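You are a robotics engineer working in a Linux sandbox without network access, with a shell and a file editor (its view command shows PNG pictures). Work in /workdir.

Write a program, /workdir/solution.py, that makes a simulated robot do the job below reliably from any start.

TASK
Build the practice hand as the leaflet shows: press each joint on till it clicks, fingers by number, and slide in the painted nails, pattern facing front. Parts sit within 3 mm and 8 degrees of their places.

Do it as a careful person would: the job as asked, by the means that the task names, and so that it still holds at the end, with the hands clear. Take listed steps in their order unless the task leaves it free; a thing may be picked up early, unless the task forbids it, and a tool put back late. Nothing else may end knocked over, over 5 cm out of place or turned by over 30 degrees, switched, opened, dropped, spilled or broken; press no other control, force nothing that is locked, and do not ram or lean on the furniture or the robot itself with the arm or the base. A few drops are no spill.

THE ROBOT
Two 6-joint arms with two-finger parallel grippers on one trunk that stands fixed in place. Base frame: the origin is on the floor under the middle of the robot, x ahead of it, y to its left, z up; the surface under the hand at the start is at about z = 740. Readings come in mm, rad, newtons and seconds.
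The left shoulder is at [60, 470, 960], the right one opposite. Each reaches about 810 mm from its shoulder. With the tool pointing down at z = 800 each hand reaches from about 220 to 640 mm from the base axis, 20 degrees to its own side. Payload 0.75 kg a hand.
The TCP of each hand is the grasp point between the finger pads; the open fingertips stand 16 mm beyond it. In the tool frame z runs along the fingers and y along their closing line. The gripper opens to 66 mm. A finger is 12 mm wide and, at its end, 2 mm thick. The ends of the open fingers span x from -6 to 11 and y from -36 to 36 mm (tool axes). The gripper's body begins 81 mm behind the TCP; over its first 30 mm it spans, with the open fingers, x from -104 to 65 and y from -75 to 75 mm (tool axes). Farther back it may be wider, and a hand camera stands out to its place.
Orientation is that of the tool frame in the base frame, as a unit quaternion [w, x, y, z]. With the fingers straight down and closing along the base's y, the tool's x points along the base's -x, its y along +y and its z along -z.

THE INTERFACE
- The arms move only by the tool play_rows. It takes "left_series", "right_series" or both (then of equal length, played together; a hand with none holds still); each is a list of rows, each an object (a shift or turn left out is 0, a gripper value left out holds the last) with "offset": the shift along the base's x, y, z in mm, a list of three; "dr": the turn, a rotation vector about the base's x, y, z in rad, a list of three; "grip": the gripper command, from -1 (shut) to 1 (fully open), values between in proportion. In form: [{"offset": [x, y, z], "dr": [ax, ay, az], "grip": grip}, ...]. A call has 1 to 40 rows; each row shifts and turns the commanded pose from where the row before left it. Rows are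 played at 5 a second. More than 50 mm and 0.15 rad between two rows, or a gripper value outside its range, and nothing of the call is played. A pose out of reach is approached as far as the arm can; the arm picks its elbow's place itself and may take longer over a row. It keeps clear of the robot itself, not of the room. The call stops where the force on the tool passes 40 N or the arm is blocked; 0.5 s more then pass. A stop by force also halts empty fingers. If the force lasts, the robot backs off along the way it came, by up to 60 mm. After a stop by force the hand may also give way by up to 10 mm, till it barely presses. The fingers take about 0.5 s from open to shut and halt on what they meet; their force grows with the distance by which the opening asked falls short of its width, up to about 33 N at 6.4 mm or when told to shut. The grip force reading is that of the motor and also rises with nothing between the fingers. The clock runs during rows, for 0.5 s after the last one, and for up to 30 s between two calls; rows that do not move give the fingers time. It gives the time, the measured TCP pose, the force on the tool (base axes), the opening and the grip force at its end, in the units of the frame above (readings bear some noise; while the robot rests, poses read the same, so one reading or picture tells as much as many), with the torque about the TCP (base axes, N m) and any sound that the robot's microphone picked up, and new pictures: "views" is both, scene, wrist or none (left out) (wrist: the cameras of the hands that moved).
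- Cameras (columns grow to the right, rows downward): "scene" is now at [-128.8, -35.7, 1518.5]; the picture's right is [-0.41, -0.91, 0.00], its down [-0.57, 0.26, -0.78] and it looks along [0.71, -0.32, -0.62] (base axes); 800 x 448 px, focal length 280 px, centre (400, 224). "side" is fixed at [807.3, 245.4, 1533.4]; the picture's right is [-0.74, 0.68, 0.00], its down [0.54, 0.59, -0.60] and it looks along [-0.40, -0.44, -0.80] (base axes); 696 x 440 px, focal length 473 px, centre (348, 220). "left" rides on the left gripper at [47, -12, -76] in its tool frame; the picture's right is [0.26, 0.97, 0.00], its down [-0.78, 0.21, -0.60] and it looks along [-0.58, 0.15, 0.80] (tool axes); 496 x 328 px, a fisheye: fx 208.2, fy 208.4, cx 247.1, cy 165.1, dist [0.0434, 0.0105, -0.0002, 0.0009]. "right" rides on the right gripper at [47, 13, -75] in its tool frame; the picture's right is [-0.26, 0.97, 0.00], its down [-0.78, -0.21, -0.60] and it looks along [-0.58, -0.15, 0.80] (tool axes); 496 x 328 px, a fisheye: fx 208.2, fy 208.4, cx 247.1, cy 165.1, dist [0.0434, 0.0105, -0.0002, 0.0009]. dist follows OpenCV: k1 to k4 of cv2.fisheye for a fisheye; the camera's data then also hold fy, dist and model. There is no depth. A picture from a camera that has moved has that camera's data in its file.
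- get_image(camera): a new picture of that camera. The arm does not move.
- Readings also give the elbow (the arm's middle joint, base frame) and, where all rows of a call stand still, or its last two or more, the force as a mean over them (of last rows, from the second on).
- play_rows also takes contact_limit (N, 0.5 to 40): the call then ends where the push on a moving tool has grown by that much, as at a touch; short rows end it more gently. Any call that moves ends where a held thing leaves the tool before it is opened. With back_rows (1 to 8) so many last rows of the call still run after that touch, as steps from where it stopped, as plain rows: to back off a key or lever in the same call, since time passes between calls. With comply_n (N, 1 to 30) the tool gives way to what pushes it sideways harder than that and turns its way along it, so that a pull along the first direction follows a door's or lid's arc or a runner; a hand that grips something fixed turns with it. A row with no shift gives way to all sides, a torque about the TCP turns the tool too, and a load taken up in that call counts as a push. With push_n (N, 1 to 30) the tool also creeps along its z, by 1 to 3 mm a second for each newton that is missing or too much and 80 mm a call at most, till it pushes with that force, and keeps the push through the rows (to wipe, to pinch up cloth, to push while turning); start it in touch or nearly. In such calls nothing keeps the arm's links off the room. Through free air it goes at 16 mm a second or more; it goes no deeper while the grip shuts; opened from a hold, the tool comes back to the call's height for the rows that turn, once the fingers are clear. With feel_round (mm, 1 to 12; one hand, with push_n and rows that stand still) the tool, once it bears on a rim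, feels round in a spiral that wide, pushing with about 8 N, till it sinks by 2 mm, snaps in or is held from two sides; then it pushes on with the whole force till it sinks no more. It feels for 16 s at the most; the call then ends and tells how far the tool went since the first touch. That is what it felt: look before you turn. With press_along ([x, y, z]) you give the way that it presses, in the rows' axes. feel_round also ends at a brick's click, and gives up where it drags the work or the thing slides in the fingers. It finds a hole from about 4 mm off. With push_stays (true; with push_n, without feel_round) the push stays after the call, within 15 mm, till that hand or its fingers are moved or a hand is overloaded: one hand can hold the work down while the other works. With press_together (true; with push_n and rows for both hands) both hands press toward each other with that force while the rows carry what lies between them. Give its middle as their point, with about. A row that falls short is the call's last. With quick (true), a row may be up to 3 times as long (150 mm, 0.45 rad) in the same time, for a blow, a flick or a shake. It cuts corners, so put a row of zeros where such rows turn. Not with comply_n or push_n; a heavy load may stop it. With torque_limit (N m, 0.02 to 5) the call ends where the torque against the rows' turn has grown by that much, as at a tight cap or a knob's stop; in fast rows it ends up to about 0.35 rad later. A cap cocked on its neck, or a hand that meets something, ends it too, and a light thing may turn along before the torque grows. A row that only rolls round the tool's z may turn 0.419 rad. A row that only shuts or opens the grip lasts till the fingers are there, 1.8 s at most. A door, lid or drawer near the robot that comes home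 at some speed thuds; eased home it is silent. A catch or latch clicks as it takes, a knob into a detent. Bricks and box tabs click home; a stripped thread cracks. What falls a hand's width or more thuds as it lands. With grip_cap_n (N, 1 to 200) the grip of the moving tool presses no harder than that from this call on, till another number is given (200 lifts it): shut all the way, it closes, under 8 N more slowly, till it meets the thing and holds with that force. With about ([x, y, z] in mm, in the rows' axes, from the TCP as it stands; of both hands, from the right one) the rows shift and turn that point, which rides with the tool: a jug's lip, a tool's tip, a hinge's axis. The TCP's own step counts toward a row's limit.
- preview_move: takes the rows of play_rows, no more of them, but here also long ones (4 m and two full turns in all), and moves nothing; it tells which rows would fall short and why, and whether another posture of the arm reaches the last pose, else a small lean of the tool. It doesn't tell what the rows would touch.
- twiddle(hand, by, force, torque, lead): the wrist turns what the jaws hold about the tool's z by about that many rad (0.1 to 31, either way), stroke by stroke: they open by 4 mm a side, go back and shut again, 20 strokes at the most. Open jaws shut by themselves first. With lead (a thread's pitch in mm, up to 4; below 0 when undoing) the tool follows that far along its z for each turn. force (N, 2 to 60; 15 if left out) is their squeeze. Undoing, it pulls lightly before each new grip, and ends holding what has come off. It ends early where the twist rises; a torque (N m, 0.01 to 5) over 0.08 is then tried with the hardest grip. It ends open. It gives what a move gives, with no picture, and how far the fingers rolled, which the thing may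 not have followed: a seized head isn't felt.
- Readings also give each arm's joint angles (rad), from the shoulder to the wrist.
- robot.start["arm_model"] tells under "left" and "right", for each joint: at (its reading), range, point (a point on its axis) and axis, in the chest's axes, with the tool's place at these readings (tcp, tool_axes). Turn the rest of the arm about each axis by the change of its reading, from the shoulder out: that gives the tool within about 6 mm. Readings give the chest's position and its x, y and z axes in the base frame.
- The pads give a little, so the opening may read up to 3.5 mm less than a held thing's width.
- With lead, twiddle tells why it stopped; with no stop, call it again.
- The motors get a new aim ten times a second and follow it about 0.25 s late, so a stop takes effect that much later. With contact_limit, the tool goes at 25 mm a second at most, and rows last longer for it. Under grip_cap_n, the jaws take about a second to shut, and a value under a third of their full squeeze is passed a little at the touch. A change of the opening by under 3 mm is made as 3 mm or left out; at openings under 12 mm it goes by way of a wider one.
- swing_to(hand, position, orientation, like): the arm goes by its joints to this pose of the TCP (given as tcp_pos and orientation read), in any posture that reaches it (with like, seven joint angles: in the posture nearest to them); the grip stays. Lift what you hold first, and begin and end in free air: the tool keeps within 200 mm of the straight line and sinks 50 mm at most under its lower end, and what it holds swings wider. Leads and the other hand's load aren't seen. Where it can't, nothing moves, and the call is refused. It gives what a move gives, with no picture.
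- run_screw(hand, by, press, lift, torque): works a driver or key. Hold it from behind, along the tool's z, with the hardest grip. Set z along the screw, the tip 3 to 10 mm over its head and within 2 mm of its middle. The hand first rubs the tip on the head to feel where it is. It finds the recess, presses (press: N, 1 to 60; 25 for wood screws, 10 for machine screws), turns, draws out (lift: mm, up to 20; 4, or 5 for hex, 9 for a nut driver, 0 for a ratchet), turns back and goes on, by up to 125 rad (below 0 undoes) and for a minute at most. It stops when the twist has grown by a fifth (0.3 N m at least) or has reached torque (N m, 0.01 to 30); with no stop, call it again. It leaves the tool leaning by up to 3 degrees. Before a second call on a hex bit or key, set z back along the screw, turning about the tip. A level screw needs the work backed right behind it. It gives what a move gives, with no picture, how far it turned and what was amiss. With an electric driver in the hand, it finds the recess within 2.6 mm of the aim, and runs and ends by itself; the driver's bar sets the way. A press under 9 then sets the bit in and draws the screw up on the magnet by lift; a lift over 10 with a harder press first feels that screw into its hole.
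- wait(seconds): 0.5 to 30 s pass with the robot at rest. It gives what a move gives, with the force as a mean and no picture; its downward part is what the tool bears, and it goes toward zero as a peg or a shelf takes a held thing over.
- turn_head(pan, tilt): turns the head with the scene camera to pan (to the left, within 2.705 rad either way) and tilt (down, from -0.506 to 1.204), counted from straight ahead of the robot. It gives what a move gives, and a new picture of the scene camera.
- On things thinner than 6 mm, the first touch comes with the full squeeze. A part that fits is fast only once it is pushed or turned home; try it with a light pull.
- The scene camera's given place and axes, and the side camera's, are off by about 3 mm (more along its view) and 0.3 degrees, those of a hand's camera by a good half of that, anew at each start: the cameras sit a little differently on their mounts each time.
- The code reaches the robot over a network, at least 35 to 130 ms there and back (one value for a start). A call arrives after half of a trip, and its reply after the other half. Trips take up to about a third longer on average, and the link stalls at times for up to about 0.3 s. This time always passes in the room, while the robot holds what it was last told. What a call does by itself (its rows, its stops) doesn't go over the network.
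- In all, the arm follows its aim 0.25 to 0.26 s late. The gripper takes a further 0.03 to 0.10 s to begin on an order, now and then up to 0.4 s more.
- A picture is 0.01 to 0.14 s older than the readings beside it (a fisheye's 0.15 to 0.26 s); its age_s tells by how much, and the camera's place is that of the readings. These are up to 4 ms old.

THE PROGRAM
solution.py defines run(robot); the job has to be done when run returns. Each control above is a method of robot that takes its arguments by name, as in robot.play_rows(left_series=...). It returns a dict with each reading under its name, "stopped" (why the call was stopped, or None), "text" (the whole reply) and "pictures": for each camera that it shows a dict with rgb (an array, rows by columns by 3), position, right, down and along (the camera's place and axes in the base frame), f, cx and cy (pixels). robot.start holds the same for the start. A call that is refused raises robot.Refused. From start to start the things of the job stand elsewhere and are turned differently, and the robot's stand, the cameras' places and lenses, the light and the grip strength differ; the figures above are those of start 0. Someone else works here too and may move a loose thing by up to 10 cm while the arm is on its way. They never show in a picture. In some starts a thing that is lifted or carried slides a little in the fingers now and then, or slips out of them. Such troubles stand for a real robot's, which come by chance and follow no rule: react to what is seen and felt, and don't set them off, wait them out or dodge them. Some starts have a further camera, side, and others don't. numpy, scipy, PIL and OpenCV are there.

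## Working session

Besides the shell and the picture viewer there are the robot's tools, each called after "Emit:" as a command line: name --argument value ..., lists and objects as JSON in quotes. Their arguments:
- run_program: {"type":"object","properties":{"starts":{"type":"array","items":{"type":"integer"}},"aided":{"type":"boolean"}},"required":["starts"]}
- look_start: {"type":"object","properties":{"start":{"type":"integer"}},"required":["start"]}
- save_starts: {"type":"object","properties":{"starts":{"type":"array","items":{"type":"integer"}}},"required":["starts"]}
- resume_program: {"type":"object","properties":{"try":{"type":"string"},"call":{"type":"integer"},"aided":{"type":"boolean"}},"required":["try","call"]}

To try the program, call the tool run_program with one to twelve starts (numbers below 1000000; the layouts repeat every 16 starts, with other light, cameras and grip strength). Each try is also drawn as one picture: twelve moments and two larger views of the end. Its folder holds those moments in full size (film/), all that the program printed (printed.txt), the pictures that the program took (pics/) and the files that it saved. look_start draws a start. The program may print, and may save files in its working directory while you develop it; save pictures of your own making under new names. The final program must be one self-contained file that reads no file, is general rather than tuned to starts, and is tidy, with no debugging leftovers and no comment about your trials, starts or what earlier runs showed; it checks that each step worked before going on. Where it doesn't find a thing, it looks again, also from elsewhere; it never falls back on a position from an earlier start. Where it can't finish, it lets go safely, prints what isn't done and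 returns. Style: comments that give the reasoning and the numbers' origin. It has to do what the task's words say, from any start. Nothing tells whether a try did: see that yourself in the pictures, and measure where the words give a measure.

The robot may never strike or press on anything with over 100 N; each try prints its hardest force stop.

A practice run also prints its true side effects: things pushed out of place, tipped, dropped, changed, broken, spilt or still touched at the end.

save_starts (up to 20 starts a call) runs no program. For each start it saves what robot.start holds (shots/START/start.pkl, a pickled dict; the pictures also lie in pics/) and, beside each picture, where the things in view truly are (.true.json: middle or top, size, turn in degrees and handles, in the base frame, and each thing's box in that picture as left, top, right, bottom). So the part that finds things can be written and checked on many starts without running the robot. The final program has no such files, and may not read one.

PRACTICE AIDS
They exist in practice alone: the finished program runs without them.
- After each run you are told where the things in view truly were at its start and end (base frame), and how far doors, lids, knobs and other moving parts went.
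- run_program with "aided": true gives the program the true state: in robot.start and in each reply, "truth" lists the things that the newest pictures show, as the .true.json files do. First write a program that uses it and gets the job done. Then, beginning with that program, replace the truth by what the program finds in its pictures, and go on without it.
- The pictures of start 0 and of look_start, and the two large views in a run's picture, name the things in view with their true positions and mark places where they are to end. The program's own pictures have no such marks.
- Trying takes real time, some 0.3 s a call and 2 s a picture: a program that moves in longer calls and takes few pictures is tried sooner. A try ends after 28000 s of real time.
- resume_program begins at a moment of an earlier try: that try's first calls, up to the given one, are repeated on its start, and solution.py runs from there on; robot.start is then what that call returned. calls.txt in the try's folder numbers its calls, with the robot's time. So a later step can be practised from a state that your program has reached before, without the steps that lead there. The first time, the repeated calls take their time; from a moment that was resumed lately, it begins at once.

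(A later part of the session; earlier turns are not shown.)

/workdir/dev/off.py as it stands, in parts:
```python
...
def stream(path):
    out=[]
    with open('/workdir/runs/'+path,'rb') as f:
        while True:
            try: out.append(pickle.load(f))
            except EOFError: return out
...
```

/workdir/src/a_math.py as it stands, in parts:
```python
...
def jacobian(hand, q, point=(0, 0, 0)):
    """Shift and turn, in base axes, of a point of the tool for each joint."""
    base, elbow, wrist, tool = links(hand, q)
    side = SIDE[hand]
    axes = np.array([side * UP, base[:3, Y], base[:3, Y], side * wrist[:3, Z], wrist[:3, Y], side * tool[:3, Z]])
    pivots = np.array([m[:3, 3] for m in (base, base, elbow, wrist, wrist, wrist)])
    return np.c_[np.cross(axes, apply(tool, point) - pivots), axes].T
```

```bash
cd /workdir && cat > dev/t40.py <<'EOF'
from off import *
def series(run,h):
    out=[];prev=None
    for n,k,kw,r in stream(run+'/calls.pkl'):
        if h+'_series' in kw:
            q=np.delete(r[h+'_joint angles'],2);rows=kw[h+'_series'];J=jacobian(h,q)
            tau=-J.T@np.r_[r[h+'_wrist_force'],1000*np.array(r[h+'_wrist_torque'])]/1000
            ask=sum(np.r_[x.get('offset',[0,0,0]),x.get('dr',[0,0,0])] for x in rows)
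            if prev: out.append(dict(n=n,q=q,dq=q-prev[0],ask=np.linalg.solve(jacobian(h,(q+prev[0])/2),ask),tau=tau,tau0=prev[1],six=ask,F=np.array(r[h+'_wrist_force']),rows=len(rows),z=r[h+'_tcp_pos'][2],w=r[h+'_gripper_width']))
            prev=q,tau
    return out
if __name__=='__main__':
    run,a,b,h=sys.argv[1],int(sys.argv[2]),int(sys.argv[3]),sys.argv[4]
    for s in series(run,h):
        if a<=s['n']<=b: print(s['n'],'ask',(s['ask']*1000).round().astype(int),'got',(s['dq']*1000).round().astype(int),'tau',s['tau'].round(2))
EOF
python dev/t40.py 039_start17 233 275 left | sed 's/  */ /g'; python dev/t40.py 040_start20 432 458 right | sed 's/  */ /g'
```

```text
233 ask [0 0 0 0 0 0] got [ 2 -1 4 1 -2 0] tau [ 0.9 -0.16 1.31 0.1 1.38 -0.04]
234 ask [-23 44 -41 12 38 -15] got [-19 17 -30 11 35 -14] tau [-0.59 -0.83 -2. 0.06 -1.64 -0.04]
236 ask [0 0 0 0 0 0] got [ 0 0 -2 0 0 0] tau [-0.62 -0.01 -1.36 -0.01 -1.38 -0.02]
237 ask [ 17 -13 20 -6 -12 16] got [ 12 0 9 -2 -10 7] tau [ 0.93 0.76 1.68 -0. 1.32 -0.01]
238 ask [-15 6 6 10 -7 -22] got [ -9 0 18 7 -13 -14] tau [-0.03 0.59 1.72 -0.18 1.38 -0.02]
239 ask [ 10 15 -23 -6 4 15] got [ 2 0 -6 -2 0 5] tau [-0.93 -1.08 -2.51 0.06 -2.01 0.06]
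240 ask [ 1 -8 18 2 -9 -3] got [ 0 0 2 0 -3 0] tau [ 0.14 0.97 1.61 -0.16 1.1 -0. ]
241 ask [ 2 -1 4 0 -4 1] got [ 4 0 12 -1 -9 0] tau [0.62 0.62 1.68 0. 1.32 0.01]
242 ask [-10 10 -68 -8 59 13] got [ -2 0 -59 -6 58 9] tau [-0.5 -1.36 -2.85 0.17 -2.26 0.02]
243 ask [ -1 -15 29 3 -13 -7] got [-2 0 10 0 -9 1] tau [ 0.53 1. 1.85 -0.04 1.4 0. ]
244 ask [ 0 -1 13 3 -11 -5] got [ 0 2 25 2 -16 -3] tau [ 0.42 0.59 2.14 -0.1 1.84 -0.01]
245 ask [ 9 28 -17 -1 -14 5] got [ 0 10 -16 2 -7 -2] tau [-1.31 -0.96 -2.44 -0.04 -2.02 0. ]
246 ask [ 1 -24 12 -3 11 7] got [ 2 0 -2 -5 14 9] tau [ 0.71 -0.8 -0.23 0.26 0.21 0.07]
247 ask [-12 11 7 9 -13 -20] got [ -4 0 0 5 -8 -11] tau [-0.4 0.58 -0.11 -0.08 -0.43 -0.01]
248 ask [ 11 -9 -44 -16 46 33] got [ 2 -1 -33 -11 40 23] tau [ 0.08 -1.15 -1.69 0.21 -1.16 0.05]
249 ask [ 1 -9 27 3 -18 -6] got [ 0 0 5 0 -13 0] tau [0.96 0.71 1.87 0.09 1.6 0.05]
250 ask [ 2 -8 18 1 -10 -2] got [ 5 0 21 0 -10 0] tau [ 0.77 0.8 2.57 -0.04 2.24 -0. ]
251 ask [-14 9 9 10 -13 -23] got [ -3 0 14 9 -16 -19] tau [ 0.38 0.56 1.78 -0.06 1.5 0. ]
252 ask [-1 2 4 2 -5 -4] got [-4 0 4 4 -5 -5] tau [ 0.38 0.44 1.69 -0.09 1.47 -0.03]
253 ask [11 -2 4 -5 -5 12] got [ 4 -2 17 -2 -10 1] tau [ 0.43 -0.33 1.16 0.03 1.31 0.04]
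255 ask [0 0 0 0 0 0] got [0 0 0 0 0 0] tau [0.96 0.57 1.54 0.08 1.31 0.04]
256 ask [ 0 -21 -51 -7 35 -13] got [ 0 -5 -70 -11 52 -1] tau [-0.27 -1.57 -1.17 0.09 -0.45 0. ]
257 ask [ 1 -30 98 14 -64 -27] got [ 0 -34 98 11 -68 -25] tau [ 0.98 0.18 2.35 0.02 2.18 -0.02]
258 ask [ 2 12 16 6 -28 -10] got [ 3 -1 28 9 -33 -10] tau [ 0.9 0.03 1.59 0.09 1.48 -0. ]
259 ask [-14 28 -20 9 -2 -19] got [ -5 7 -5 10 -6 -21] tau [-0.75 -0.24 -1.13 -0.02 -1.03 0.01]
260 ask [ 0 -13 20 2 -6 -4] got [-2 0 10 2 -6 -5] tau [-0.18 0.69 1.54 -0.2 1.11 -0.03]
261 ask [10 2 4 -3 -9 9] got [ 2 0 7 0 -9 0] tau [1.04 0.99 1.96 0.02 1.4 0.03]
262 ask [ 0 1 -67 -17 62 30] got [ 2 -2 -66 -19 64 34] tau [-0.38 -0.82 -2.09 0.15 -1.67 0.03]
263 ask [ 0 -16 28 3 -12 -5] got [ 0 0 12 -2 -8 0] tau [ 0.5 0.62 1.73 -0.05 1.4 -0.01]
264 ask [ 0 -1 16 4 -14 -6] got [ 0 0 11 7 -16 -7] tau [ 0.66 0.76 2.13 -0.1 1.71 -0.04]
265 ask [-11 0 17 9 -12 -19] got [ -2 0 22 10 -11 -21] tau [ 0.59 0.8 2.25 -0.04 1.78 0.01]
266 ask [ 10 6 10 -1 -19 4] got [ 0 0 11 0 -19 0] tau [ 1.49 -0.07 1.54 0.19 1.51 -0.02]
267 ask [ 4 3 6 1 -10 0] got [ 5 0 5 0 -10 0] tau [1.1 0.98 1.86 0.04 1.32 0.01]
268 ask [-16 3 -55 -6 54 5] got [-10 -2 -35 -1 52 0] tau [-0.77 -1.71 -2.05 0.08 -1.26 0.04]
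269 ask [ 15 -7 26 -3 -23 9] got [ 7 0 7 -2 -21 6] tau [ 0.73 -0.03 1.5 0.01 1.41 0.03]
270 ask [-12 1 10 9 -6 -19] got [-2 0 11 3 -5 -7] tau [ 0.5 0.72 1.97 -0.09 1.53 -0.04]
271 ask [ 11 -1 10 -3 -13 8] got [ 0 0 7 0 -12 0] tau [1. 0.21 1.5 0.1 1.32 0.03]
272 ask [ 2 0 9 1 -9 -2] got [ 2 0 12 0 -11 0] tau [ 0.19 0.38 1.74 -0.13 1.42 -0. ]
273 ask [-15 8 6 11 -8 -24] got [ -2 0 19 11 -14 -19] tau [ 0.24 0.36 1.56 -0.12 1.23 -0.03]
275 ask [0 0 0 0 0 0] got [-2 0 0 0 0 0] tau [ 0.1 0.58 1.79 -0.16 1.35 -0. ]
432 ask [0 0 0 0 0 0] got [-1 -4 3 0 -2 0] tau [-1.27 -0.68 0.89 0.01 1.61 0.05]
433 ask [ 32 83 -89 -10 57 -33] got [ 19 47 -66 -7 49 -19] tau [ 1.72 -0.23 -1.51 -0.17 -1.96 -0.04]
435 ask [0 0 0 0 0 0] got [0 0 0 0 0 0] tau [ 1.54 0.12 -1.18 -0.06 -1.76 -0.03]
436 ask [-18 -27 20 7 -11 -18] got [ -7 0 17 0 -14 -14] tau [-2.41 -0.88 1.09 -0.22 2.22 -0.05]
437 ask [ 17 33 -17 -11 5 26] got [ 7 2 -1 -13 3 25] tau [ 1.81 -0.15 -1.41 -0.16 -1.9 -0.02]
438 ask [-13 -22 14 6 -7 -16] got [ -2 0 0 7 -1 -18] tau [-1.78 -0.8 0.22 -0.29 0.98 -0.06]
439 ask [-1 0 5 -2 -4 4] got [-2 0 0 -1 -4 2] tau [-0.65 -0.1 0.26 -0.07 0.44 -0.02]
440 ask [ 14 14 12 -15 -2 33] got [ 0 0 8 -13 -3 24] tau [0.32 0.82 0.61 0.25 0.16 0.04]
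441 ask [ 4 4 -59 24 34 -49] got [ 6 0 -45 20 29 -36] tau [ 1.63 -0.3 -1.47 -0.11 -1.91 -0.01]
442 ask [-18 -30 25 6 -12 -16] got [ -4 0 0 12 0 -23] tau [-1.25 -0.27 0.5 -0.08 0.97 -0.05]
443 ask [ -2 0 16 -7 -10 13] got [ -2 0 17 -4 -10 5] tau [-1.87 -0.62 1.09 -0.06 2.06 0.04]
444 ask [ 16 25 13 -21 -8 46] got [ 6 2 20 -22 -9 51] tau [0.04 0.67 0.79 0.27 0.52 0.08]
445 ask [-16 -11 1 8 -8 -20] got [-6 0 3 3 -9 -7] tau [-0.93 -0.57 0.37 -0.05 0.91 -0.04]
447 ask [0 0 0 0 0 0] got [ 0 -2 0 0 0 0] tau [-0.98 -0.05 0.67 0.02 0.95 -0.05]
448 ask [ 14 18 11 -17 -4 37] got [ 2 2 19 -14 -7 26] tau [0.28 0.84 0.7 0.3 0.3 0.07]
449 ask [ 1 22 -47 12 15 -23] got [ 0 21 -38 7 14 -14] tau [ 1.7 -0.32 -1.6 -0.22 -2.03 -0.05]
450 ask [ 1 -31 26 2 4 -4] got [ 2 0 2 4 6 -7] tau [-1.19 -0.77 1.13 0.03 2.14 -0.08]
451 ask [-13 -4 7 1 -12 -6] got [-2 -5 10 1 -9 -5] tau [-1.85 -0.15 1.59 0.11 2.27 -0.07]
452 ask [ 0 6 8 -6 -8 13] got [ 0 -4 9 -3 -7 2] tau [-1.87 0.63 1.65 0.23 1.87 0.06]
453 ask [ 4 15 6 3 1 0] got [ 0 0 9 -9 -7 7] tau [-1.18 1.3 1.18 0.23 0.75 -0.03]
454 ask [-1 10 11 -2 -3 5] got [ 0 -3 14 -10 -7 5] tau [-0.16 4.49 2.58 0.97 0.23 -0.02]
455 ask [-2 9 11 4 0 2] got [ 2 -2 7 -7 -5 9] tau [-1.3 7.33 5.72 1.78 2.25 -0.06]
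456 ask [ 0 5 12 2 -3 5] got [0 0 1 0 0 0] tau [-1.71 7.77 5.49 1.84 1.79 -0.02]
457 ask [ 0 8 8 -2 4 5] got [ 0 2 19 -6 -11 10] tau [-1.04 7.45 5.9 1.94 2.27 -0.03]
458 ask [ 6 -38 -19 -22 -19 16] got [ -2 1 -10 14 4 5] tau [-1.69 1.46 1.48 0.21 1. 0.01]
```

```bash
cd /workdir; wc -l src/*.py; cat src/a_math.py src/b_shapes.py
```

```text
   147 src/a_math.py
   220 src/b_shapes.py
   254 src/c_vision.py
   256 src/d_arm.py
   130 src/e_clearance.py
   220 src/f_parts.py
   230 src/g_finding.py
   173 src/h_bench.py
   151 src/i_scout.py
   213 src/j_hands.py
   134 src/k_job.py
  2128 total
import functools
import itertools

import cv2
import numpy as np
from scipy.linalg import block_diag
from scipy.spatial.transform import Rotation

# ---------------------------------------------------------------- poses
# A pose is a 4 x 4 matrix in mm; the helpers also take stacks of them.

X, Y, Z = 0, 1, 2
UP = np.array([0., 0., 1.])
rad = np.radians
norm = np.linalg.norm


def turn(axis, angle):
    angle = np.asarray(angle, float)
    pose = np.zeros(angle.shape + (4, 4))
    i, j = (axis + 1) % 3, (axis + 2) % 3
    pose[..., 3, 3] = pose[..., axis, axis] = 1
    pose[..., i, i] = pose[..., j, j] = np.cos(angle)
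    pose[..., j, i] = np.sin(angle)
    pose[..., i, j] = -np.sin(angle)
    return pose


def shift(x=0., y=0., z=0.):
    place = np.stack(np.broadcast_arrays(x, y, z), -1)
    pose = np.tile(np.eye(4), place.shape[:-1] + (1, 1))
    pose[..., :3, 3] = place
    return pose


def inv(pose):
    back = pose.copy()
    back[..., :3, :3] = np.swapaxes(pose[..., :3, :3], -1, -2)
    back[..., :3, 3:] = -back[..., :3, :3] @ pose[..., :3, 3:]
    return back


def apply(pose, points):
    return np.asarray(points) @ pose[:3, :3].T + pose[:3, 3]


def apply_each(poses, point):
    return poses[:, :3, :3] @ point + poses[:, :3, 3]


def unit(vectors):
    return vectors / (norm(vectors, axis=-1, keepdims=True) + 1e-12)


def twist(six):
    """The pose made of a shift and a rotation vector."""
    pose = shift(*six[:3])
    pose[:3, :3] = Rotation.from_rotvec(six[3:]).as_matrix()
    return pose


def untwist(pose):
    return np.concatenate([pose[..., :3, 3], Rotation.from_matrix(pose[..., :3, :3]).as_rotvec()], -1)


def step_between(a, b):
    """Shift and turn from pose a to pose b, in the axes that both are given in."""
    return np.r_[b[:3, 3] - a[:3, 3], untwist(b @ inv(a))[3:]]


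def stepped(pose, six):
    moved = twist(np.r_[0, 0, 0, six[3:]]) @ pose
    moved[:3, 3] = pose[:3, 3] + six[:3]
    return moved


def leaning(azimuth, tilt, roll=0.):
    """Tool turned from straight down by tilt toward azimuth; at roll 0 its camera is on the low side."""
    return turn(Z, rad(azimuth)) @ turn(Y, np.pi - rad(tilt)) @ turn(Z, rad(roll))


def grid(*axes):
    """All combinations of the given values, one flat array for each axis."""
    return [a.ravel() for a in np.meshgrid(*axes, indexing='ij')]


# ---------------------------------------------------------------- kinematics
# Link lengths and limits are those of robot.start["arm_model"]; the left arm
# is the right one with joints 1, 4 and 6 counted the other way round.

SIDE = {'right': 1, 'left': -1}
UPPER_ARM, FOREARM, HAND, ELBOW_KINK = 305.9, 300.0, 199.6, 0.1957
# Limits for planning: joint 3 stops 0.3 rad short of a straight elbow and joint 5
# 0.3 rad short of a straight wrist, where rows could flip the posture.
LOWEST = np.array([-1.5, -1.5, ELBOW_KINK + 0.3, -2.4, 0.3, -2.85])
HIGHEST = np.array([2.2, 1.19, 2.8, 2.4, 2.1, 2.85])


def shoulder(hand):
    return np.array([60., -470. * SIDE[hand], 960.])


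def links(hand, q):
    """Poses of shoulder, elbow, wrist and tool for joint angles q."""
    q = np.moveaxis(np.asarray(q, float), -1, 0)
    side = SIDE[hand]
    base = shift(*shoulder(hand)) @ turn(Z, side * q[0])
    elbow = base @ turn(Y, q[1] + ELBOW_KINK) @ shift(z=UPPER_ARM)
    wrist = elbow @ turn(Y, q[2] - ELBOW_KINK) @ shift(z=FOREARM) @ turn(Z, side * q[3])
    return base, elbow, wrist, wrist @ turn(Y, q[4]) @ turn(Z, side * q[5]) @ shift(z=HAND)


def forward(hand, q):
    return links(hand, q)[3]


def inverse(hand, pose, longest=UPPER_ARM + FOREARM):
    """Joint angles with the elbow up and the wrist bent; the wrist stops short at longest from the shoulder."""
    side = SIDE[hand]
    wrist = pose[..., :3, 3] - HAND * pose[..., :3, 2] - shoulder(hand)
    span = np.minimum(norm(wrist, axis=-1), longest)
    azimuth = np.arctan2(wrist[..., Y], wrist[..., X])
    pitch = np.arccos(unit(wrist)[..., Z])

    def corner(near, far):
        return np.arccos(np.clip((near ** 2 + span ** 2 - far ** 2) / (2 * near * span), -1, 1))

    upper, lower = pitch - corner(UPPER_ARM, FOREARM), pitch + corner(FOREARM, UPPER_ARM)
    rest = turn(Y, -lower) @ turn(Z, -azimuth) @ pose
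    return np.stack([side * azimuth, upper - ELBOW_KINK, lower - upper + ELBOW_KINK,
                     side * np.arctan2(rest[..., 1, 2], rest[..., 0, 2]),
                     np.arccos(np.clip(rest[..., 2, 2], -1, 1)),
                     side * np.arctan2(rest[..., 2, 1], -rest[..., 2, 0])], -1)


def spare(q):
    """How far (rad) the nearest joint is from its planning limit."""
    return np.minimum(q - LOWEST, HIGHEST - q).min(-1)


def jacobian(hand, q, point=(0, 0, 0)):
    """Shift and turn, in base axes, of a point of the tool for each joint."""
    base, elbow, wrist, tool = links(hand, q)
    side = SIDE[hand]
    axes = np.array([side * UP, base[:3, Y], base[:3, Y], side * wrist[:3, Z], wrist[:3, Y], side * tool[:3, Z]])
    pivots = np.array([m[:3, 3] for m in (base, base, elbow, wrist, wrist, wrist)])
    return np.c_[np.cross(axes, apply(tool, point) - pivots), axes].T


# ---------------------------------------------------------------- shapes

# Typical colours of the surfaces. They only decide which colour difference marks an edge.
PAINT = {'skin': (200, 150, 118), 'white': (205, 203, 200), 'board': (72, 84, 92), 'table': (145, 145, 150),
         'black': (55, 53, 55), 'steel': (105, 108, 112), 'green': (110, 150, 110), 'hole': (30, 25, 22),
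         'robot': (32, 32, 33), 'room': (170, 168, 168), 'grey': (165, 167, 170), 'orange': (190, 80, 45),
         'blue': (75, 135, 185), 'pink': (190, 85, 135), 'purple': (90, 45, 135)}
INK = {name: i for i, name in enumerate(PAINT)}


class Solid:
    """A convex solid lofted through rings of equally many points."""

    def __init__(self, rings, paint, ends=(True, True), drawn=True):
        rings = np.array(rings, float)
        self.rings, self.paint, self.drawn = rings, INK[paint], drawn
        self.points = rings.reshape(-1, 3)
        self.middle = (self.points.min(0) + self.points.max(0)) / 2
        self.radius = norm(self.points - self.middle, axis=1).max()
        ahead = np.roll(rings, -1, 1)
        caps = [np.cross(rings[i] - rings[i].mean(0), ahead[i] - rings[i].mean(0)).sum(0) for i in (0, -1)]
        normals = unit(np.vstack([np.cross(ahead[1:] - rings[:-1], rings[1:] - ahead[:-1]).reshape(-1, 3),
                                  -caps[0], caps[1]]))
        self.normals = normals * np.sign(normals[-1] @ (rings[-1].mean(0) - rings[0].mean(0)))
        self.offsets = (self.points @ self.normals.T).max(0)
        # An edge is two points and the two faces that meet there. An end that
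        # merges into another solid has no rim.
        corner = np.arange(len(self.points)).reshape(rings.shape[:2])
        face = corner[:-1]
        cap = np.full((1, rings.shape[1]), face.size)
        around = np.stack([corner, np.roll(corner, -1, 1), np.vstack([cap, face]), np.vstack([face, cap + 1])], -1)
        along = np.stack([corner[:-1], corner[1:], np.roll(face, 1, 1), face], -1)
        around = around[(0 if ends[0] else 1):(None if ends[1] else -1)]
        self.edges = np.vstack([around.reshape(-1, 4), along.reshape(-1, 4)])

    def outline(self, eye):
        """The edges between a face that looks at the eye and one that looks away."""
        facing = self.normals @ eye > self.offsets
        return self.edges[(facing[self.edges[:, 2]] != facing[self.edges[:, 3]]) & self.drawn, :2]

    def hit(self, eye, rays):
        """How far each ray goes till it enters the solid."""
        depth = np.full(len(rays), np.inf)
        to_middle = self.middle - eye
        ahead = rays @ to_middle
        near = np.nonzero((to_middle @ to_middle - ahead ** 2 < self.radius ** 2) & (ahead > -self.radius))[0]
        if len(near):
            slope = rays[near] @ self.normals.T
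            entering = slope <= -1e-9
            cut = (self.offsets - self.normals @ eye) / np.where(entering, slope, np.maximum(slope, 1e-9))
            first, last = np.where(entering, cut, -np.inf).max(1), np.where(entering, np.inf, cut).min(1)
            depth[near] = np.where((first < last) & (first > 0), first, np.inf)
        return depth

    def distance(self, points):
        """A lower bound of each point's distance; below 0 inside."""
        return (points @ self.normals.T - self.offsets).max(-1)

    def cloud(self, pitch):
        """Points on the surface, about pitch apart."""
        rings = np.concatenate([self.rings[:1].mean(1, keepdims=True) + 0 * self.rings[:1], self.rings,
                                self.rings[-1:].mean(1, keepdims=True) + 0 * self.rings[:1]])
        for _ in range(2):
            rings = np.concatenate([np.linspace(a, b, int(norm(b - a, axis=1).max() / pitch) + 2)
                                    for a, b in zip(rings, rings[1:])])
            rings = np.swapaxes(np.concatenate([rings, rings[:, :1]], 1), 0, 1)
        points = rings.reshape(-1, 3)
        return points[np.unique(np.round(points / pitch), axis=0, return_index=True)[1]]


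class Mark:
    """A patch of another colour on a surface; its corners go anticlockwise, seen from outside."""

    def __init__(self, points, normal, inner, outer, closed=True):
        self.points = np.array(points, float)
        self.normal = np.broadcast_to(np.array(normal, float), self.points.shape)
        self.inner, self.outer = INK[inner], INK[outer]
        corner = np.arange(len(self.points))
        self.edges = np.c_[corner, np.roll(corner, -1)][:None if closed else -1]

    def outline(self, eye):
        return self.edges[((unit(eye - self.points) * self.normal).sum(1) > 0.25)[self.edges[:, 0]]]


class Frame:
    """Something with a pose in its parent's axes and, mostly, shapes."""

    def __init__(self, pose, parent=None, shapes=()):
        self.pose, self.parent, self.shapes = pose, parent, list(shapes)
        self.solids = [shape for shape in self.shapes if isinstance(shape, Solid)]
        self.clouds = {}

    def cloud(self, pitch):
        """Points on its solids, leaving out those as large as the board."""
        if pitch not in self.clouds:
            self.clouds[pitch] = np.vstack([solid.cloud(pitch) for solid in self.solids if solid.radius < 250])
        return self.clouds[pitch]

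    def world(self):
        return self.pose if self.parent is None else self.parent.world() @ self.pose

    def chain(self):
        return [self] + (self.parent.chain() if self.parent else [])

    def attach(self, parent):
        """Rides with another parent from now on, without moving."""
        pose = self.world()
        self.pose, self.parent = (pose if parent is None else inv(parent.world()) @ pose), parent


def oval(width, depth, z, power=2., x=0., count=24):
    angle = (np.arange(count) + 0.5) * 2 * np.pi / count
    ring = np.c_[np.cos(angle), np.sin(angle)]
    # The corners stand out a little, so that the polygon is as wide as the oval on average.
    ring = np.sign(ring) * np.abs(ring) ** (2 / power) * [width / 2, depth / 2] / np.cos(np.pi / count) ** 0.66
    return np.c_[ring + [x, 0], np.full(count, z)]


def dovetail(front, back, depth, z, x=0., y=0., inset=0.):
    """The keyed cross-section of all pegs and holes: wide side to the front."""
    a, b, d = front / 2 - 1.3 * inset, back / 2 - 0.75 * inset, depth / 2 - inset
    return np.array([[-a, -d, z], [a, -d, z], [b, d, z], [-b, d, z]]) + [x, y, 0]


def oblong(x0, x1, y0, y1, z):
    return [[x0, y0, z], [x1, y0, z], [x1, y1, z], [x0, y1, z]]


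def block(x0, x1, y0, y1, z0, z1, paint, drawn=True):
    return Solid([oblong(x0, x1, y0, y1, z0), oblong(x0, x1, y0, y1, z1)], paint, drawn=drawn)


# The kit. Each part's origin is the middle of its foot, with z up and y to the back.
# The sizes are those of the product, measured in close pictures of its parts.
COLOUR = {1: 'grey', 2: 'orange', 3: 'blue', 4: 'pink', 5: 'purple'}    # of label and nail, from the leaflet
FINGER_LENGTH = {1: 27.8, 2: 43.7, 3: 52.5, 4: 47.7, 5: 34.6}           # without the peg
PALM_SEAT = {1: (-73.2, 0., 52.1), **{n: ((n - 3.5) * 25.5, 0., 85.1) for n in (2, 3, 4, 5)}}
PEG_HEIGHT, BOARD_THICKNESS = 9., 8.
HOLDERS = [(110. + 40 * k, y, 0.) for y in (-68., -5.) for k in range(5)]
RACK_SLOTS = [(110. + 40 * k, 62., 2.) for k in range(5)]


def peg(x, z):
    return Solid([dovetail(9, 5.1, 6.4, z + up, x, 0, inset) for up, inset in ((0, 0), (7.2, 0), (PEG_HEIGHT, 0.9))], 'white')


def board_shapes():
    holders = [Solid([dovetail(7.8, 3.9, 5.1, z, x, y) for z in (2.5, 6.1)], 'white', ends=(False, True))
               for x, y, _ in HOLDERS]
    holders.append(block(-178.4, -162.4, 40, 50, 0, 10, 'white', drawn=False))    # the palm's
    return [block(-900, 900, -500, 600, -30, -BOARD_THICKNESS, 'table', drawn=False),
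            block(-299.1, 299.1, -104.8, 104.3, -BOARD_THICKNESS, 0, 'board'),
            block(93.2, 287, 53.1, 73, 0, 11.6, 'white')] + holders


def stand_shapes():
    return [Solid([oval(d, d, z, count=48) for d, z in ((114.5, 0), (114.5, 15.1), (109.6, 17))], 'black'),
            Solid([dovetail(23.2, 12, 10.5, z, inset=inset) for z, inset in ((17, 0), (58, 0), (60, 1.5))], 'steel')]


def cuff_shapes():
    rings = [oval(57.1 - inset, 41.3 - inset, z, 2.24, count=36) for z, inset in ((0, 1.8), (1.8, 0), (20, 0), (21.7, 1.8))]
    return [Solid(rings, 'green'), Mark(dovetail(25.2, 16.3, 12.5, 21.7), UP, 'hole', 'green')]


def label(x, y, z, radius, n, bend=1e4):
    """The numbered dot on a front that curves back with the radius bend."""
    angle = np.arange(20) * np.pi / 10
    round_by = radius * np.cos(angle) / bend
    points = np.c_[x + bend * np.sin(round_by), y + bend * (1 - np.cos(round_by)), z + radius * np.sin(angle)]
    return Mark(points, np.c_[np.sin(round_by), -np.cos(round_by), 0 * angle], COLOUR[n] if n > 1 else 'white', 'skin')


def palm_shapes():
    rings = [oval(*ring, count=32) for ring in (
        (54, 36.9, 0, 2), (56.2, 37.3, 11.4, 2), (91, 31.6, 41.3, 3.6), (100.6, 27, 62.4, 4.4),
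        (102.6, 25.2, 81.7, 4.4), (99.7, 21.4, 85.1, 4.4))]
    ball = [oval(32.1, 29.4, 21.8, x=-33.9), oval(21.6, 20.5, 38.4, x=-67), oval(20.7, 19.8, 52.1, x=-73.2)]
    return ([Solid(rings[1:], 'skin', ends=(False, True)), Solid(rings[:2], 'skin', ends=(True, False)),
             Solid(ball, 'skin', ends=(False, True)), label(-62.2, -13.6, 38.2, 5.9, 1)]
            + [peg(x, z) for x, _, z in PALM_SEAT.values()]
            + [label(PALM_SEAT[n][0], -13.8, 74.6, 5.9, n) for n in (2, 3, 4, 5)])


def socket():
    return Mark(dovetail(11.3, 7, 7.6, 0)[::-1], -UP, 'hole', 'skin')


def finger_shapes(n):
    length = FINGER_LENGTH[n]
    return [Solid([oval(18.7, 18, 0, 2.15), oval(17.9, 16.8, length, 2.15)], 'skin'), peg(0, length), socket(),
            label(0, -8.8, 0.54 * length, 6, n, bend=9.)]


def tip_shapes():
    def behind_bed(width, depth, y, z):
        """The part of an oval that lies behind the nail bed, which is flat at y = -2."""
        start = -np.arcsin(((2 + y) / (depth / 2)) ** (2.7 / 2))
        angle = np.linspace(start, np.pi - start, 15)
        ring = np.c_[np.cos(angle), np.sin(angle)]
        return np.c_[np.sign(ring) * np.abs(ring) ** (2 / 2.7) * [width / 2, depth / 2] + [0, y], np.full(15, z)]

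    return [Solid([oval(*ring, 2.7) for ring in ((17.2, 16.9, 0), (17.8, 17.5, 11), (18.4, 17.5, 23.4))], 'skin'),
            Solid([behind_bed(*ring) for ring in ((18.4, 17.5, 0, 23.4), (17, 16.4, 0, 29), (13.7, 12.4, 0.3, 33),
                                                  (8.6, 6.9, 0.6, 35.3))], 'skin', ends=(False, True)), socket(),
            Mark(np.roll(oblong(-7.1, 7.1, -6.2, -3.5, 23.4), 1, 0), (0, -0.6, 0.8), 'hole', 'skin', False)]


def nail_shapes(n):
    arc = [(-1, 1.2), (-1, 0.5), (-0.5, -0.8), (0, -1.1), (0.5, -0.8), (1, 0.5), (1, 1.2)]
    return [Solid([[[x * w / 2, y, z] for x, y in arc] for w, z in ((6, 0), (9.8, 1.5), (12, 5), (12, 24), (9.7, 37.6))], COLOUR[n])]


def jaw_shapes(side):
    """A jaw is a pointed wedge; its pad lies at y = 0. The sizes are from its silhouettes."""
    rings = [oblong(x0, x1, 0, side * thick, z) for z, x0, x1, thick in (
        (-81, -28, 29, 29), (-52, -28, 29, 27), (-15, -15, 17, 14), (5, -5.5, 11, 5.8), (16, 0.5, 7.5, 2))]
    return [Solid(rings[:3], 'robot', drawn=False), Solid(rings[2:], 'robot', drawn=False)]
```

```bash
cd /workdir; cat src/d_arm.py
```

```text
# ---------------------------------------------------------------- one arm

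OPEN = 66.
# Dead band of each joint (rad): how far its aim has to turn back before it follows. These
# lie at the low end of the measured bands, since too much would overshoot. Joint 2 carries
# the arm, so its band is given for a reach of 500 mm and grows with the reach.
BAND = np.array([9, 21, 13, 3.5, 3, 10]) / 1000
# Stiffness of the joints (N mm a rad), from pressing on the table.
STIFFNESS = np.array([240, 240, 240, 150, 150, 150]) * 1000.
STILL = [np.zeros(6)] * 3    # after three such rows the arm is within 0.2 mm of its rest
# What the calibration may find: joint offsets, sag of joints 2, 3 and 5, the
# shoulder's shift and turn, and the camera's shift and turn on its mount.
TOLERANCES = np.r_[0.03, 0.03, 0.03, 0.08, 0.04, 0.04, 0.015, 0.015, 0.015, 6, 6, 6, 0.008, 0.008, 0.002,
                   1.5, 1.5, 1.5, 0.004, 0.004, 0.004]


class Trouble(Exception):
    """A step that didn't work out; it may be tried anew."""


class Stopped(Trouble):
    """The robot ended a move early."""


class Arm:
    """Moves an arm in true coordinates, which its camera teaches it."""

    def __init__(self, robot, hand):
        self.robot, self.hand = robot, hand
        self.slack = np.zeros(6)          # where each aim stands in its dead band, from -0.5 to 0.5
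        self.aim = None                   # the joints' aims, while the tool bears on something
        self.bands = BAND.copy()
        self.errors = np.zeros(len(TOLERANCES))
        self.sightings = []
        self.correction = np.eye(4)       # what the last picture showed beyond the calibration
        self.tool = Frame(np.eye(4))
        self.camera = Frame(np.eye(4), self.tool)
        self.jaws = [Frame(np.eye(4), self.tool, jaw_shapes(side)) for side in (1, -1)]
        self.casts = []
        self.clicked = False
        self.take(robot.start)
        self.mount = inv(self.read) @ camera_pose(robot.start['pictures'][hand])
        self.camera.pose = self.mount

    def take(self, reply):
        """Takes over the readings of a reply."""
        w, x, y, z = reply[self.hand + '_orientation']
        self.read = shift(*reply[self.hand + '_tcp_pos'])
        self.read[:3, :3] = Rotation.from_quat([x, y, z, w]).as_matrix()
        self.q = np.delete(reply[self.hand + '_joint angles'], 2)
        self.width = reply[self.hand + '_gripper_width']
        self.force = np.array(reply[self.hand + '_wrist_force'])
        self.reply = reply
        self.tool.pose = self.correction @ self.modelled(self.q, self.read, self.errors)
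        for jaw, side in zip(self.jaws, (1, -1)):
            jaw.pose = shift(y=side * self.width / 2)

    # Calibration

    def joint_errors(self, q, errors):
        """True minus read joint angles; the sag follows each link's lever."""
        upper, lower = np.sin(q[..., 1] + ELBOW_KINK), np.sin(q[..., 1] + q[..., 2])
        wrist = np.sin(q[..., 1] + q[..., 2] + q[..., 4] * np.cos(q[..., 3]))
        none = 0 * upper
        return errors[:6] + np.stack([none, errors[6] * (upper + 0.6 * lower - 1.3), errors[7] * (lower - 0.9), none,
                                      errors[8] * (wrist - 0.5), none], -1)

    def base_error(self, errors):
        at = shift(*shoulder(self.hand))
        return at @ twist(errors[9:15]) @ inv(at)

    def modelled(self, q, read, errors):
        true = forward(self.hand, q + self.joint_errors(q, errors))
        return self.base_error(errors) @ true @ inv(forward(self.hand, q)) @ read

    def pose_at(self, q):
        """The true pose of the tool at these joint readings."""
        return self.base_error(self.errors) @ forward(self.hand, q + self.joint_errors(q, self.errors))

    def joints_for(self, pose, *longest):
        """The joint readings at which the tool truly has this pose."""
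        true = inverse(self.hand, inv(self.base_error(self.errors)) @ pose, *longest)
        return true - self.joint_errors(true, self.errors)

    def learn(self, information):
        """Adds the pose in which a picture showed the camera to the calibration."""
        seen = self.camera.world()
        # The calibration leaves about 0.5 mm and 0.2 degrees, however sharp a picture is.
        floor = np.linalg.inv(spread(0.5, 0.2))
        weight = np.linalg.cholesky(np.linalg.inv(np.linalg.inv(information) + floor)).T
        self.sightings = [s for s in self.sightings if norm(s[0] - self.q) > 0.15][-60:]
        self.sightings.append((self.q, self.read, inv(seen @ inv(self.camera.pose)), self.camera.pose, weight))
        q, read, back, mount, weights = map(np.array, zip(*self.sightings))

        def misses(errors):
            off = back @ self.modelled(q, read, errors) @ self.mount @ twist(errors[15:]) @ inv(mount)
            return np.einsum('nij,nj->ni', weights, untwist(off))

        for _ in range(3 if len(q) < 10 else 1):
            miss = misses(self.errors)
            slopes = np.stack([(misses(self.errors + 0.01 * e) - miss) / 0.01 for e in np.diag(TOLERANCES)], -1)
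            trust = 1 / (1 + (miss ** 2).sum(1) / 30 * (len(q) > 4))
            normal = np.einsum('nia,n,nib->ab', slopes, trust, slopes) + np.eye(len(TOLERANCES))
            pull = np.einsum('nia,n,ni->a', slopes, trust, miss) + self.errors / TOLERANCES
            self.errors = self.errors - TOLERANCES * np.linalg.solve(normal, pull)
        self.uncertainty = np.linalg.inv(normal)
        self.camera.pose = self.mount @ twist(self.errors[15:])
        self.tool.pose = seen @ inv(self.camera.pose)
        self.believe()

    def believe(self):
        """Keeps the tool's pose as pictures have just shown it for the moves near here."""
        self.correction = self.tool.pose @ inv(self.modelled(self.q, self.read, self.errors))

    # Motion

    def at(self, point):
        return apply(self.tool.pose, point)

    def band(self, q):
        reach = norm((forward(self.hand, q)[:3, 3] - shoulder(self.hand))[:2])
        return self.bands * [1, reach / 500, 1, 1, 1, 1]

    def play(self, steps, opening=None, **options):
        """Plays rows of shift and turn."""
        if self.aim is not None:
            self.aim = inverse(self.hand, functools.reduce(stepped, steps, forward(self.hand, self.aim)))
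        rows = [{'offset': np.round(s[:3], 3).tolist(), 'dr': np.round(s[3:], 5).tolist()} for s in steps]
        if opening is not None:    # the jaws get 0.4 s before the arm moves
            rows = [{'grip': float(np.clip(2 * opening / OPEN - 1, -1, 1))}, {'offset': [0, 0, 0]}] + rows
        for first in range(0, len(rows), 40):
            reply = self.robot.play_rows(**{self.hand + '_series': rows[first:first + 40]}, **options)
            self.take(reply)
            self.clicked |= any(line.startswith('heard') and ('snap' in line or 'click' in line)
                                for line in reply['text'].split('\n'))
            if reply['stopped'] or 'out of reach' in reply['text']:
                self.slack, self.aim = np.zeros(6), None
                raise Stopped('the %s hand was stopped: %s' % (self.hand, reply['stopped'] or 'out of reach'))

    def follow(self, path, pace=1., **options):
        """Goes along straight lines in joint space through the given joint angles."""
        if not len(path):
            return
        aims, now, self.aim = [self.q + self.slack * self.band(self.q)], self.q, None
        for q in path:
            band = self.band(q)
            slack = np.clip(self.slack + 6 * (q - now) / band, -0.5, 0.5)
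            aims += [aims[-1] + (slack - self.slack) * band + 0.02 * (q - now), q + slack * band]
            now, self.slack = q, slack
        fine = np.concatenate([np.linspace(a, b, 30)[:-1] for a, b in zip(aims, aims[1:])] + [aims[-1:]])
        poses = forward(self.hand, fine)
        # A row may be 50 mm and 0.15 rad long; the joints, too, are kept to small steps.
        cost = np.max([norm(np.diff(poses[:, :3, 3], axis=0), axis=1) / 44,
                       norm(untwist(poses[1:] @ inv(poses[:-1]))[:, 3:], axis=1) / 0.13,
                       np.abs(np.diff(fine, axis=0)).max(1) / 0.16], 0) / pace
        run = np.r_[0, np.cumsum(cost + 1e-9)]
        # The first and last rows are half as long, to start and stop softly.
        count = int(run[-1]) + 2
        at = np.r_[0, (np.arange(count - 1) + 0.5) / (count - 1), 1] * run[-1]
        poses = forward(self.hand, np.stack([np.interp(at, run, column) for column in fine.T], 1))
        # The farther the arm reaches, the lower it hangs: 0.038 mm a mm, measured.
        poses[:, Z, 3] += 0.038 * norm((poses[:, :3, 3] - shoulder(self.hand))[:, :2], axis=1)
        if np.abs(now - self.q).max() > 0.4:
            self.correction = np.eye(4)    # it only holds near the posture of its picture
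        self.play([step_between(a, b) for a, b in zip(poses, poses[1:])] + STILL, **options)

    def line_to(self, pose):
        """Joint angles along a straight line from the tool to a true pose."""
        step = step_between(self.tool.pose, pose)
        count = int(max(norm(step[:3]) / 15, norm(step[3:]) / 0.1)) + 1
        path = self.joints_for(np.array([stepped(self.tool.pose, step * k / count) for k in range(count + 1)]))
        return path[1:] - path[0] + self.q

    def glide(self, pose, pace=0.4, **options):
        self.follow(self.line_to(pose), pace, **options)

    def command_for(self, by, point):
        """The shift to ask for so that a point of the tool shifts by so much, and each joint's share of it.

        The aim isn't turned for this: turns come out some 5 mrad off, shifts don't.
        """
        slopes, band = jacobian(self.hand, self.q, point), self.band(self.q)
        joints_per_mm = np.linalg.inv(slopes)[:, :3]
        step = np.array(by, float)
        for _ in range(400):
            asked = joints_per_mm @ step
            lost = np.clip(asked, (-0.5 - self.slack) * band, (0.5 - self.slack) * band)
            step += 0.3 * (by - slopes[:3] @ (asked - lost))
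        return step, asked - lost, lost / band

    def nudge(self, by, point=(0, 0, 0)):
        """Shifts a point of the tool, allowing for the joints' dead bands; returns what adapt learns from."""
        step, turned, taken_up = self.command_for(by, point)
        before, count = self.q, int(norm(step) / 6) + 1
        self.slack = self.slack + taken_up
        self.play([np.r_[step / count, 0, 0, 0]] * count + STILL)
        return turned, self.q - before, taken_up

    def adapt(self, meant, turned, taken_up):
        """Learns from how far the three large joints turned in a nudge through free air."""
        way = np.sign(meant) * [1, 1, 1, 0, 0, 0]
        # One that hasn't stirred is still short of its band's end; one that turned back shows the band's width.
        stuck = (np.abs(turned) < 0.0005) & (np.abs(meant) > 0.0007)
        self.slack = self.slack - 0.15 * way * stuck
        wider = (0.4 * (meant - turned) * way + 0.12 * self.bands * np.abs(way) * stuck) * (np.abs(taken_up) > 0.8)
        self.bands = np.clip(self.bands + wider, 0.7 * BAND, 1.6 * BAND)

    def lower(self, point, place, within=0.7, shares=(0.3, 0.35, 0.45, 0.55, 1)):
        """Brings a point of the tool down to a true place in free air, mending its sideways miss on the way.

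        Joint 2 has the widest dead band, and going down in steps never turns it back.
        """
        for attempt in range(3):
            if attempt:
                self.nudge(place - self.at(point) + 11 * UP, point)
            for share in shares:
                miss = place - self.at(point)
                if share == 1 and miss[Z] > -0.5 and norm(miss[:2]) < within:
                    break
                self.adapt(*self.nudge([miss[X], miss[Y], min(share * miss[Z], -0.8)], point))
            if norm((place - self.at(point))[:2]) < within * 1.5 ** attempt:
                break

    def brace(self):
        """From here on the tool may be held up by something, so its aim is kept track of."""
        self.aim, self.anchor = self.q + self.slack * self.band(self.q), self.read

    def bear(self, point, force):
        """Presses a point of the tool with a force on what it touches.

        The joints are springs of about 2 mm a newton in all, so the aim lies far beyond the tool. Each
        gets the lag that its share of the force takes; a plain shift would press askew by 35 degrees.
        """
        if self.aim is None:
            self.brace()
        slopes = jacobian(self.hand, self.q, point)
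        self.slack = np.clip(600 * np.linalg.solve(slopes, np.r_[unit(force), 0, 0, 0]), -0.5, 0.5)
        # The tool stays where the work has pushed it, but not turned: a part is a hinge between the pads.
        rest = self.q + np.linalg.solve(slopes, np.r_[0, 0, 0, step_between(self.read, self.anchor)[3:]])
        aim = rest + self.slack * self.band(self.q) + force @ slopes[:3] / STIFFNESS
        poses = forward(self.hand, np.linspace(self.aim, aim, int(np.abs(aim - self.aim).max() / 0.012) + 2))
        self.play([step_between(a, b) for a, b in zip(poses, poses[1:])] + STILL)

    def ease(self, point):
        self.bear(point, np.zeros(3))
        self.aim = None

    def grip(self, opening):
        self.play(STILL[:2], opening)

    def picture(self):
        """A picture at rest: the fisheye's are up to 0.26 s old, so the arm first stands still for a row."""
        self.play(STILL[:1], views='wrist')
        return self.reply['pictures'][self.hand]
```

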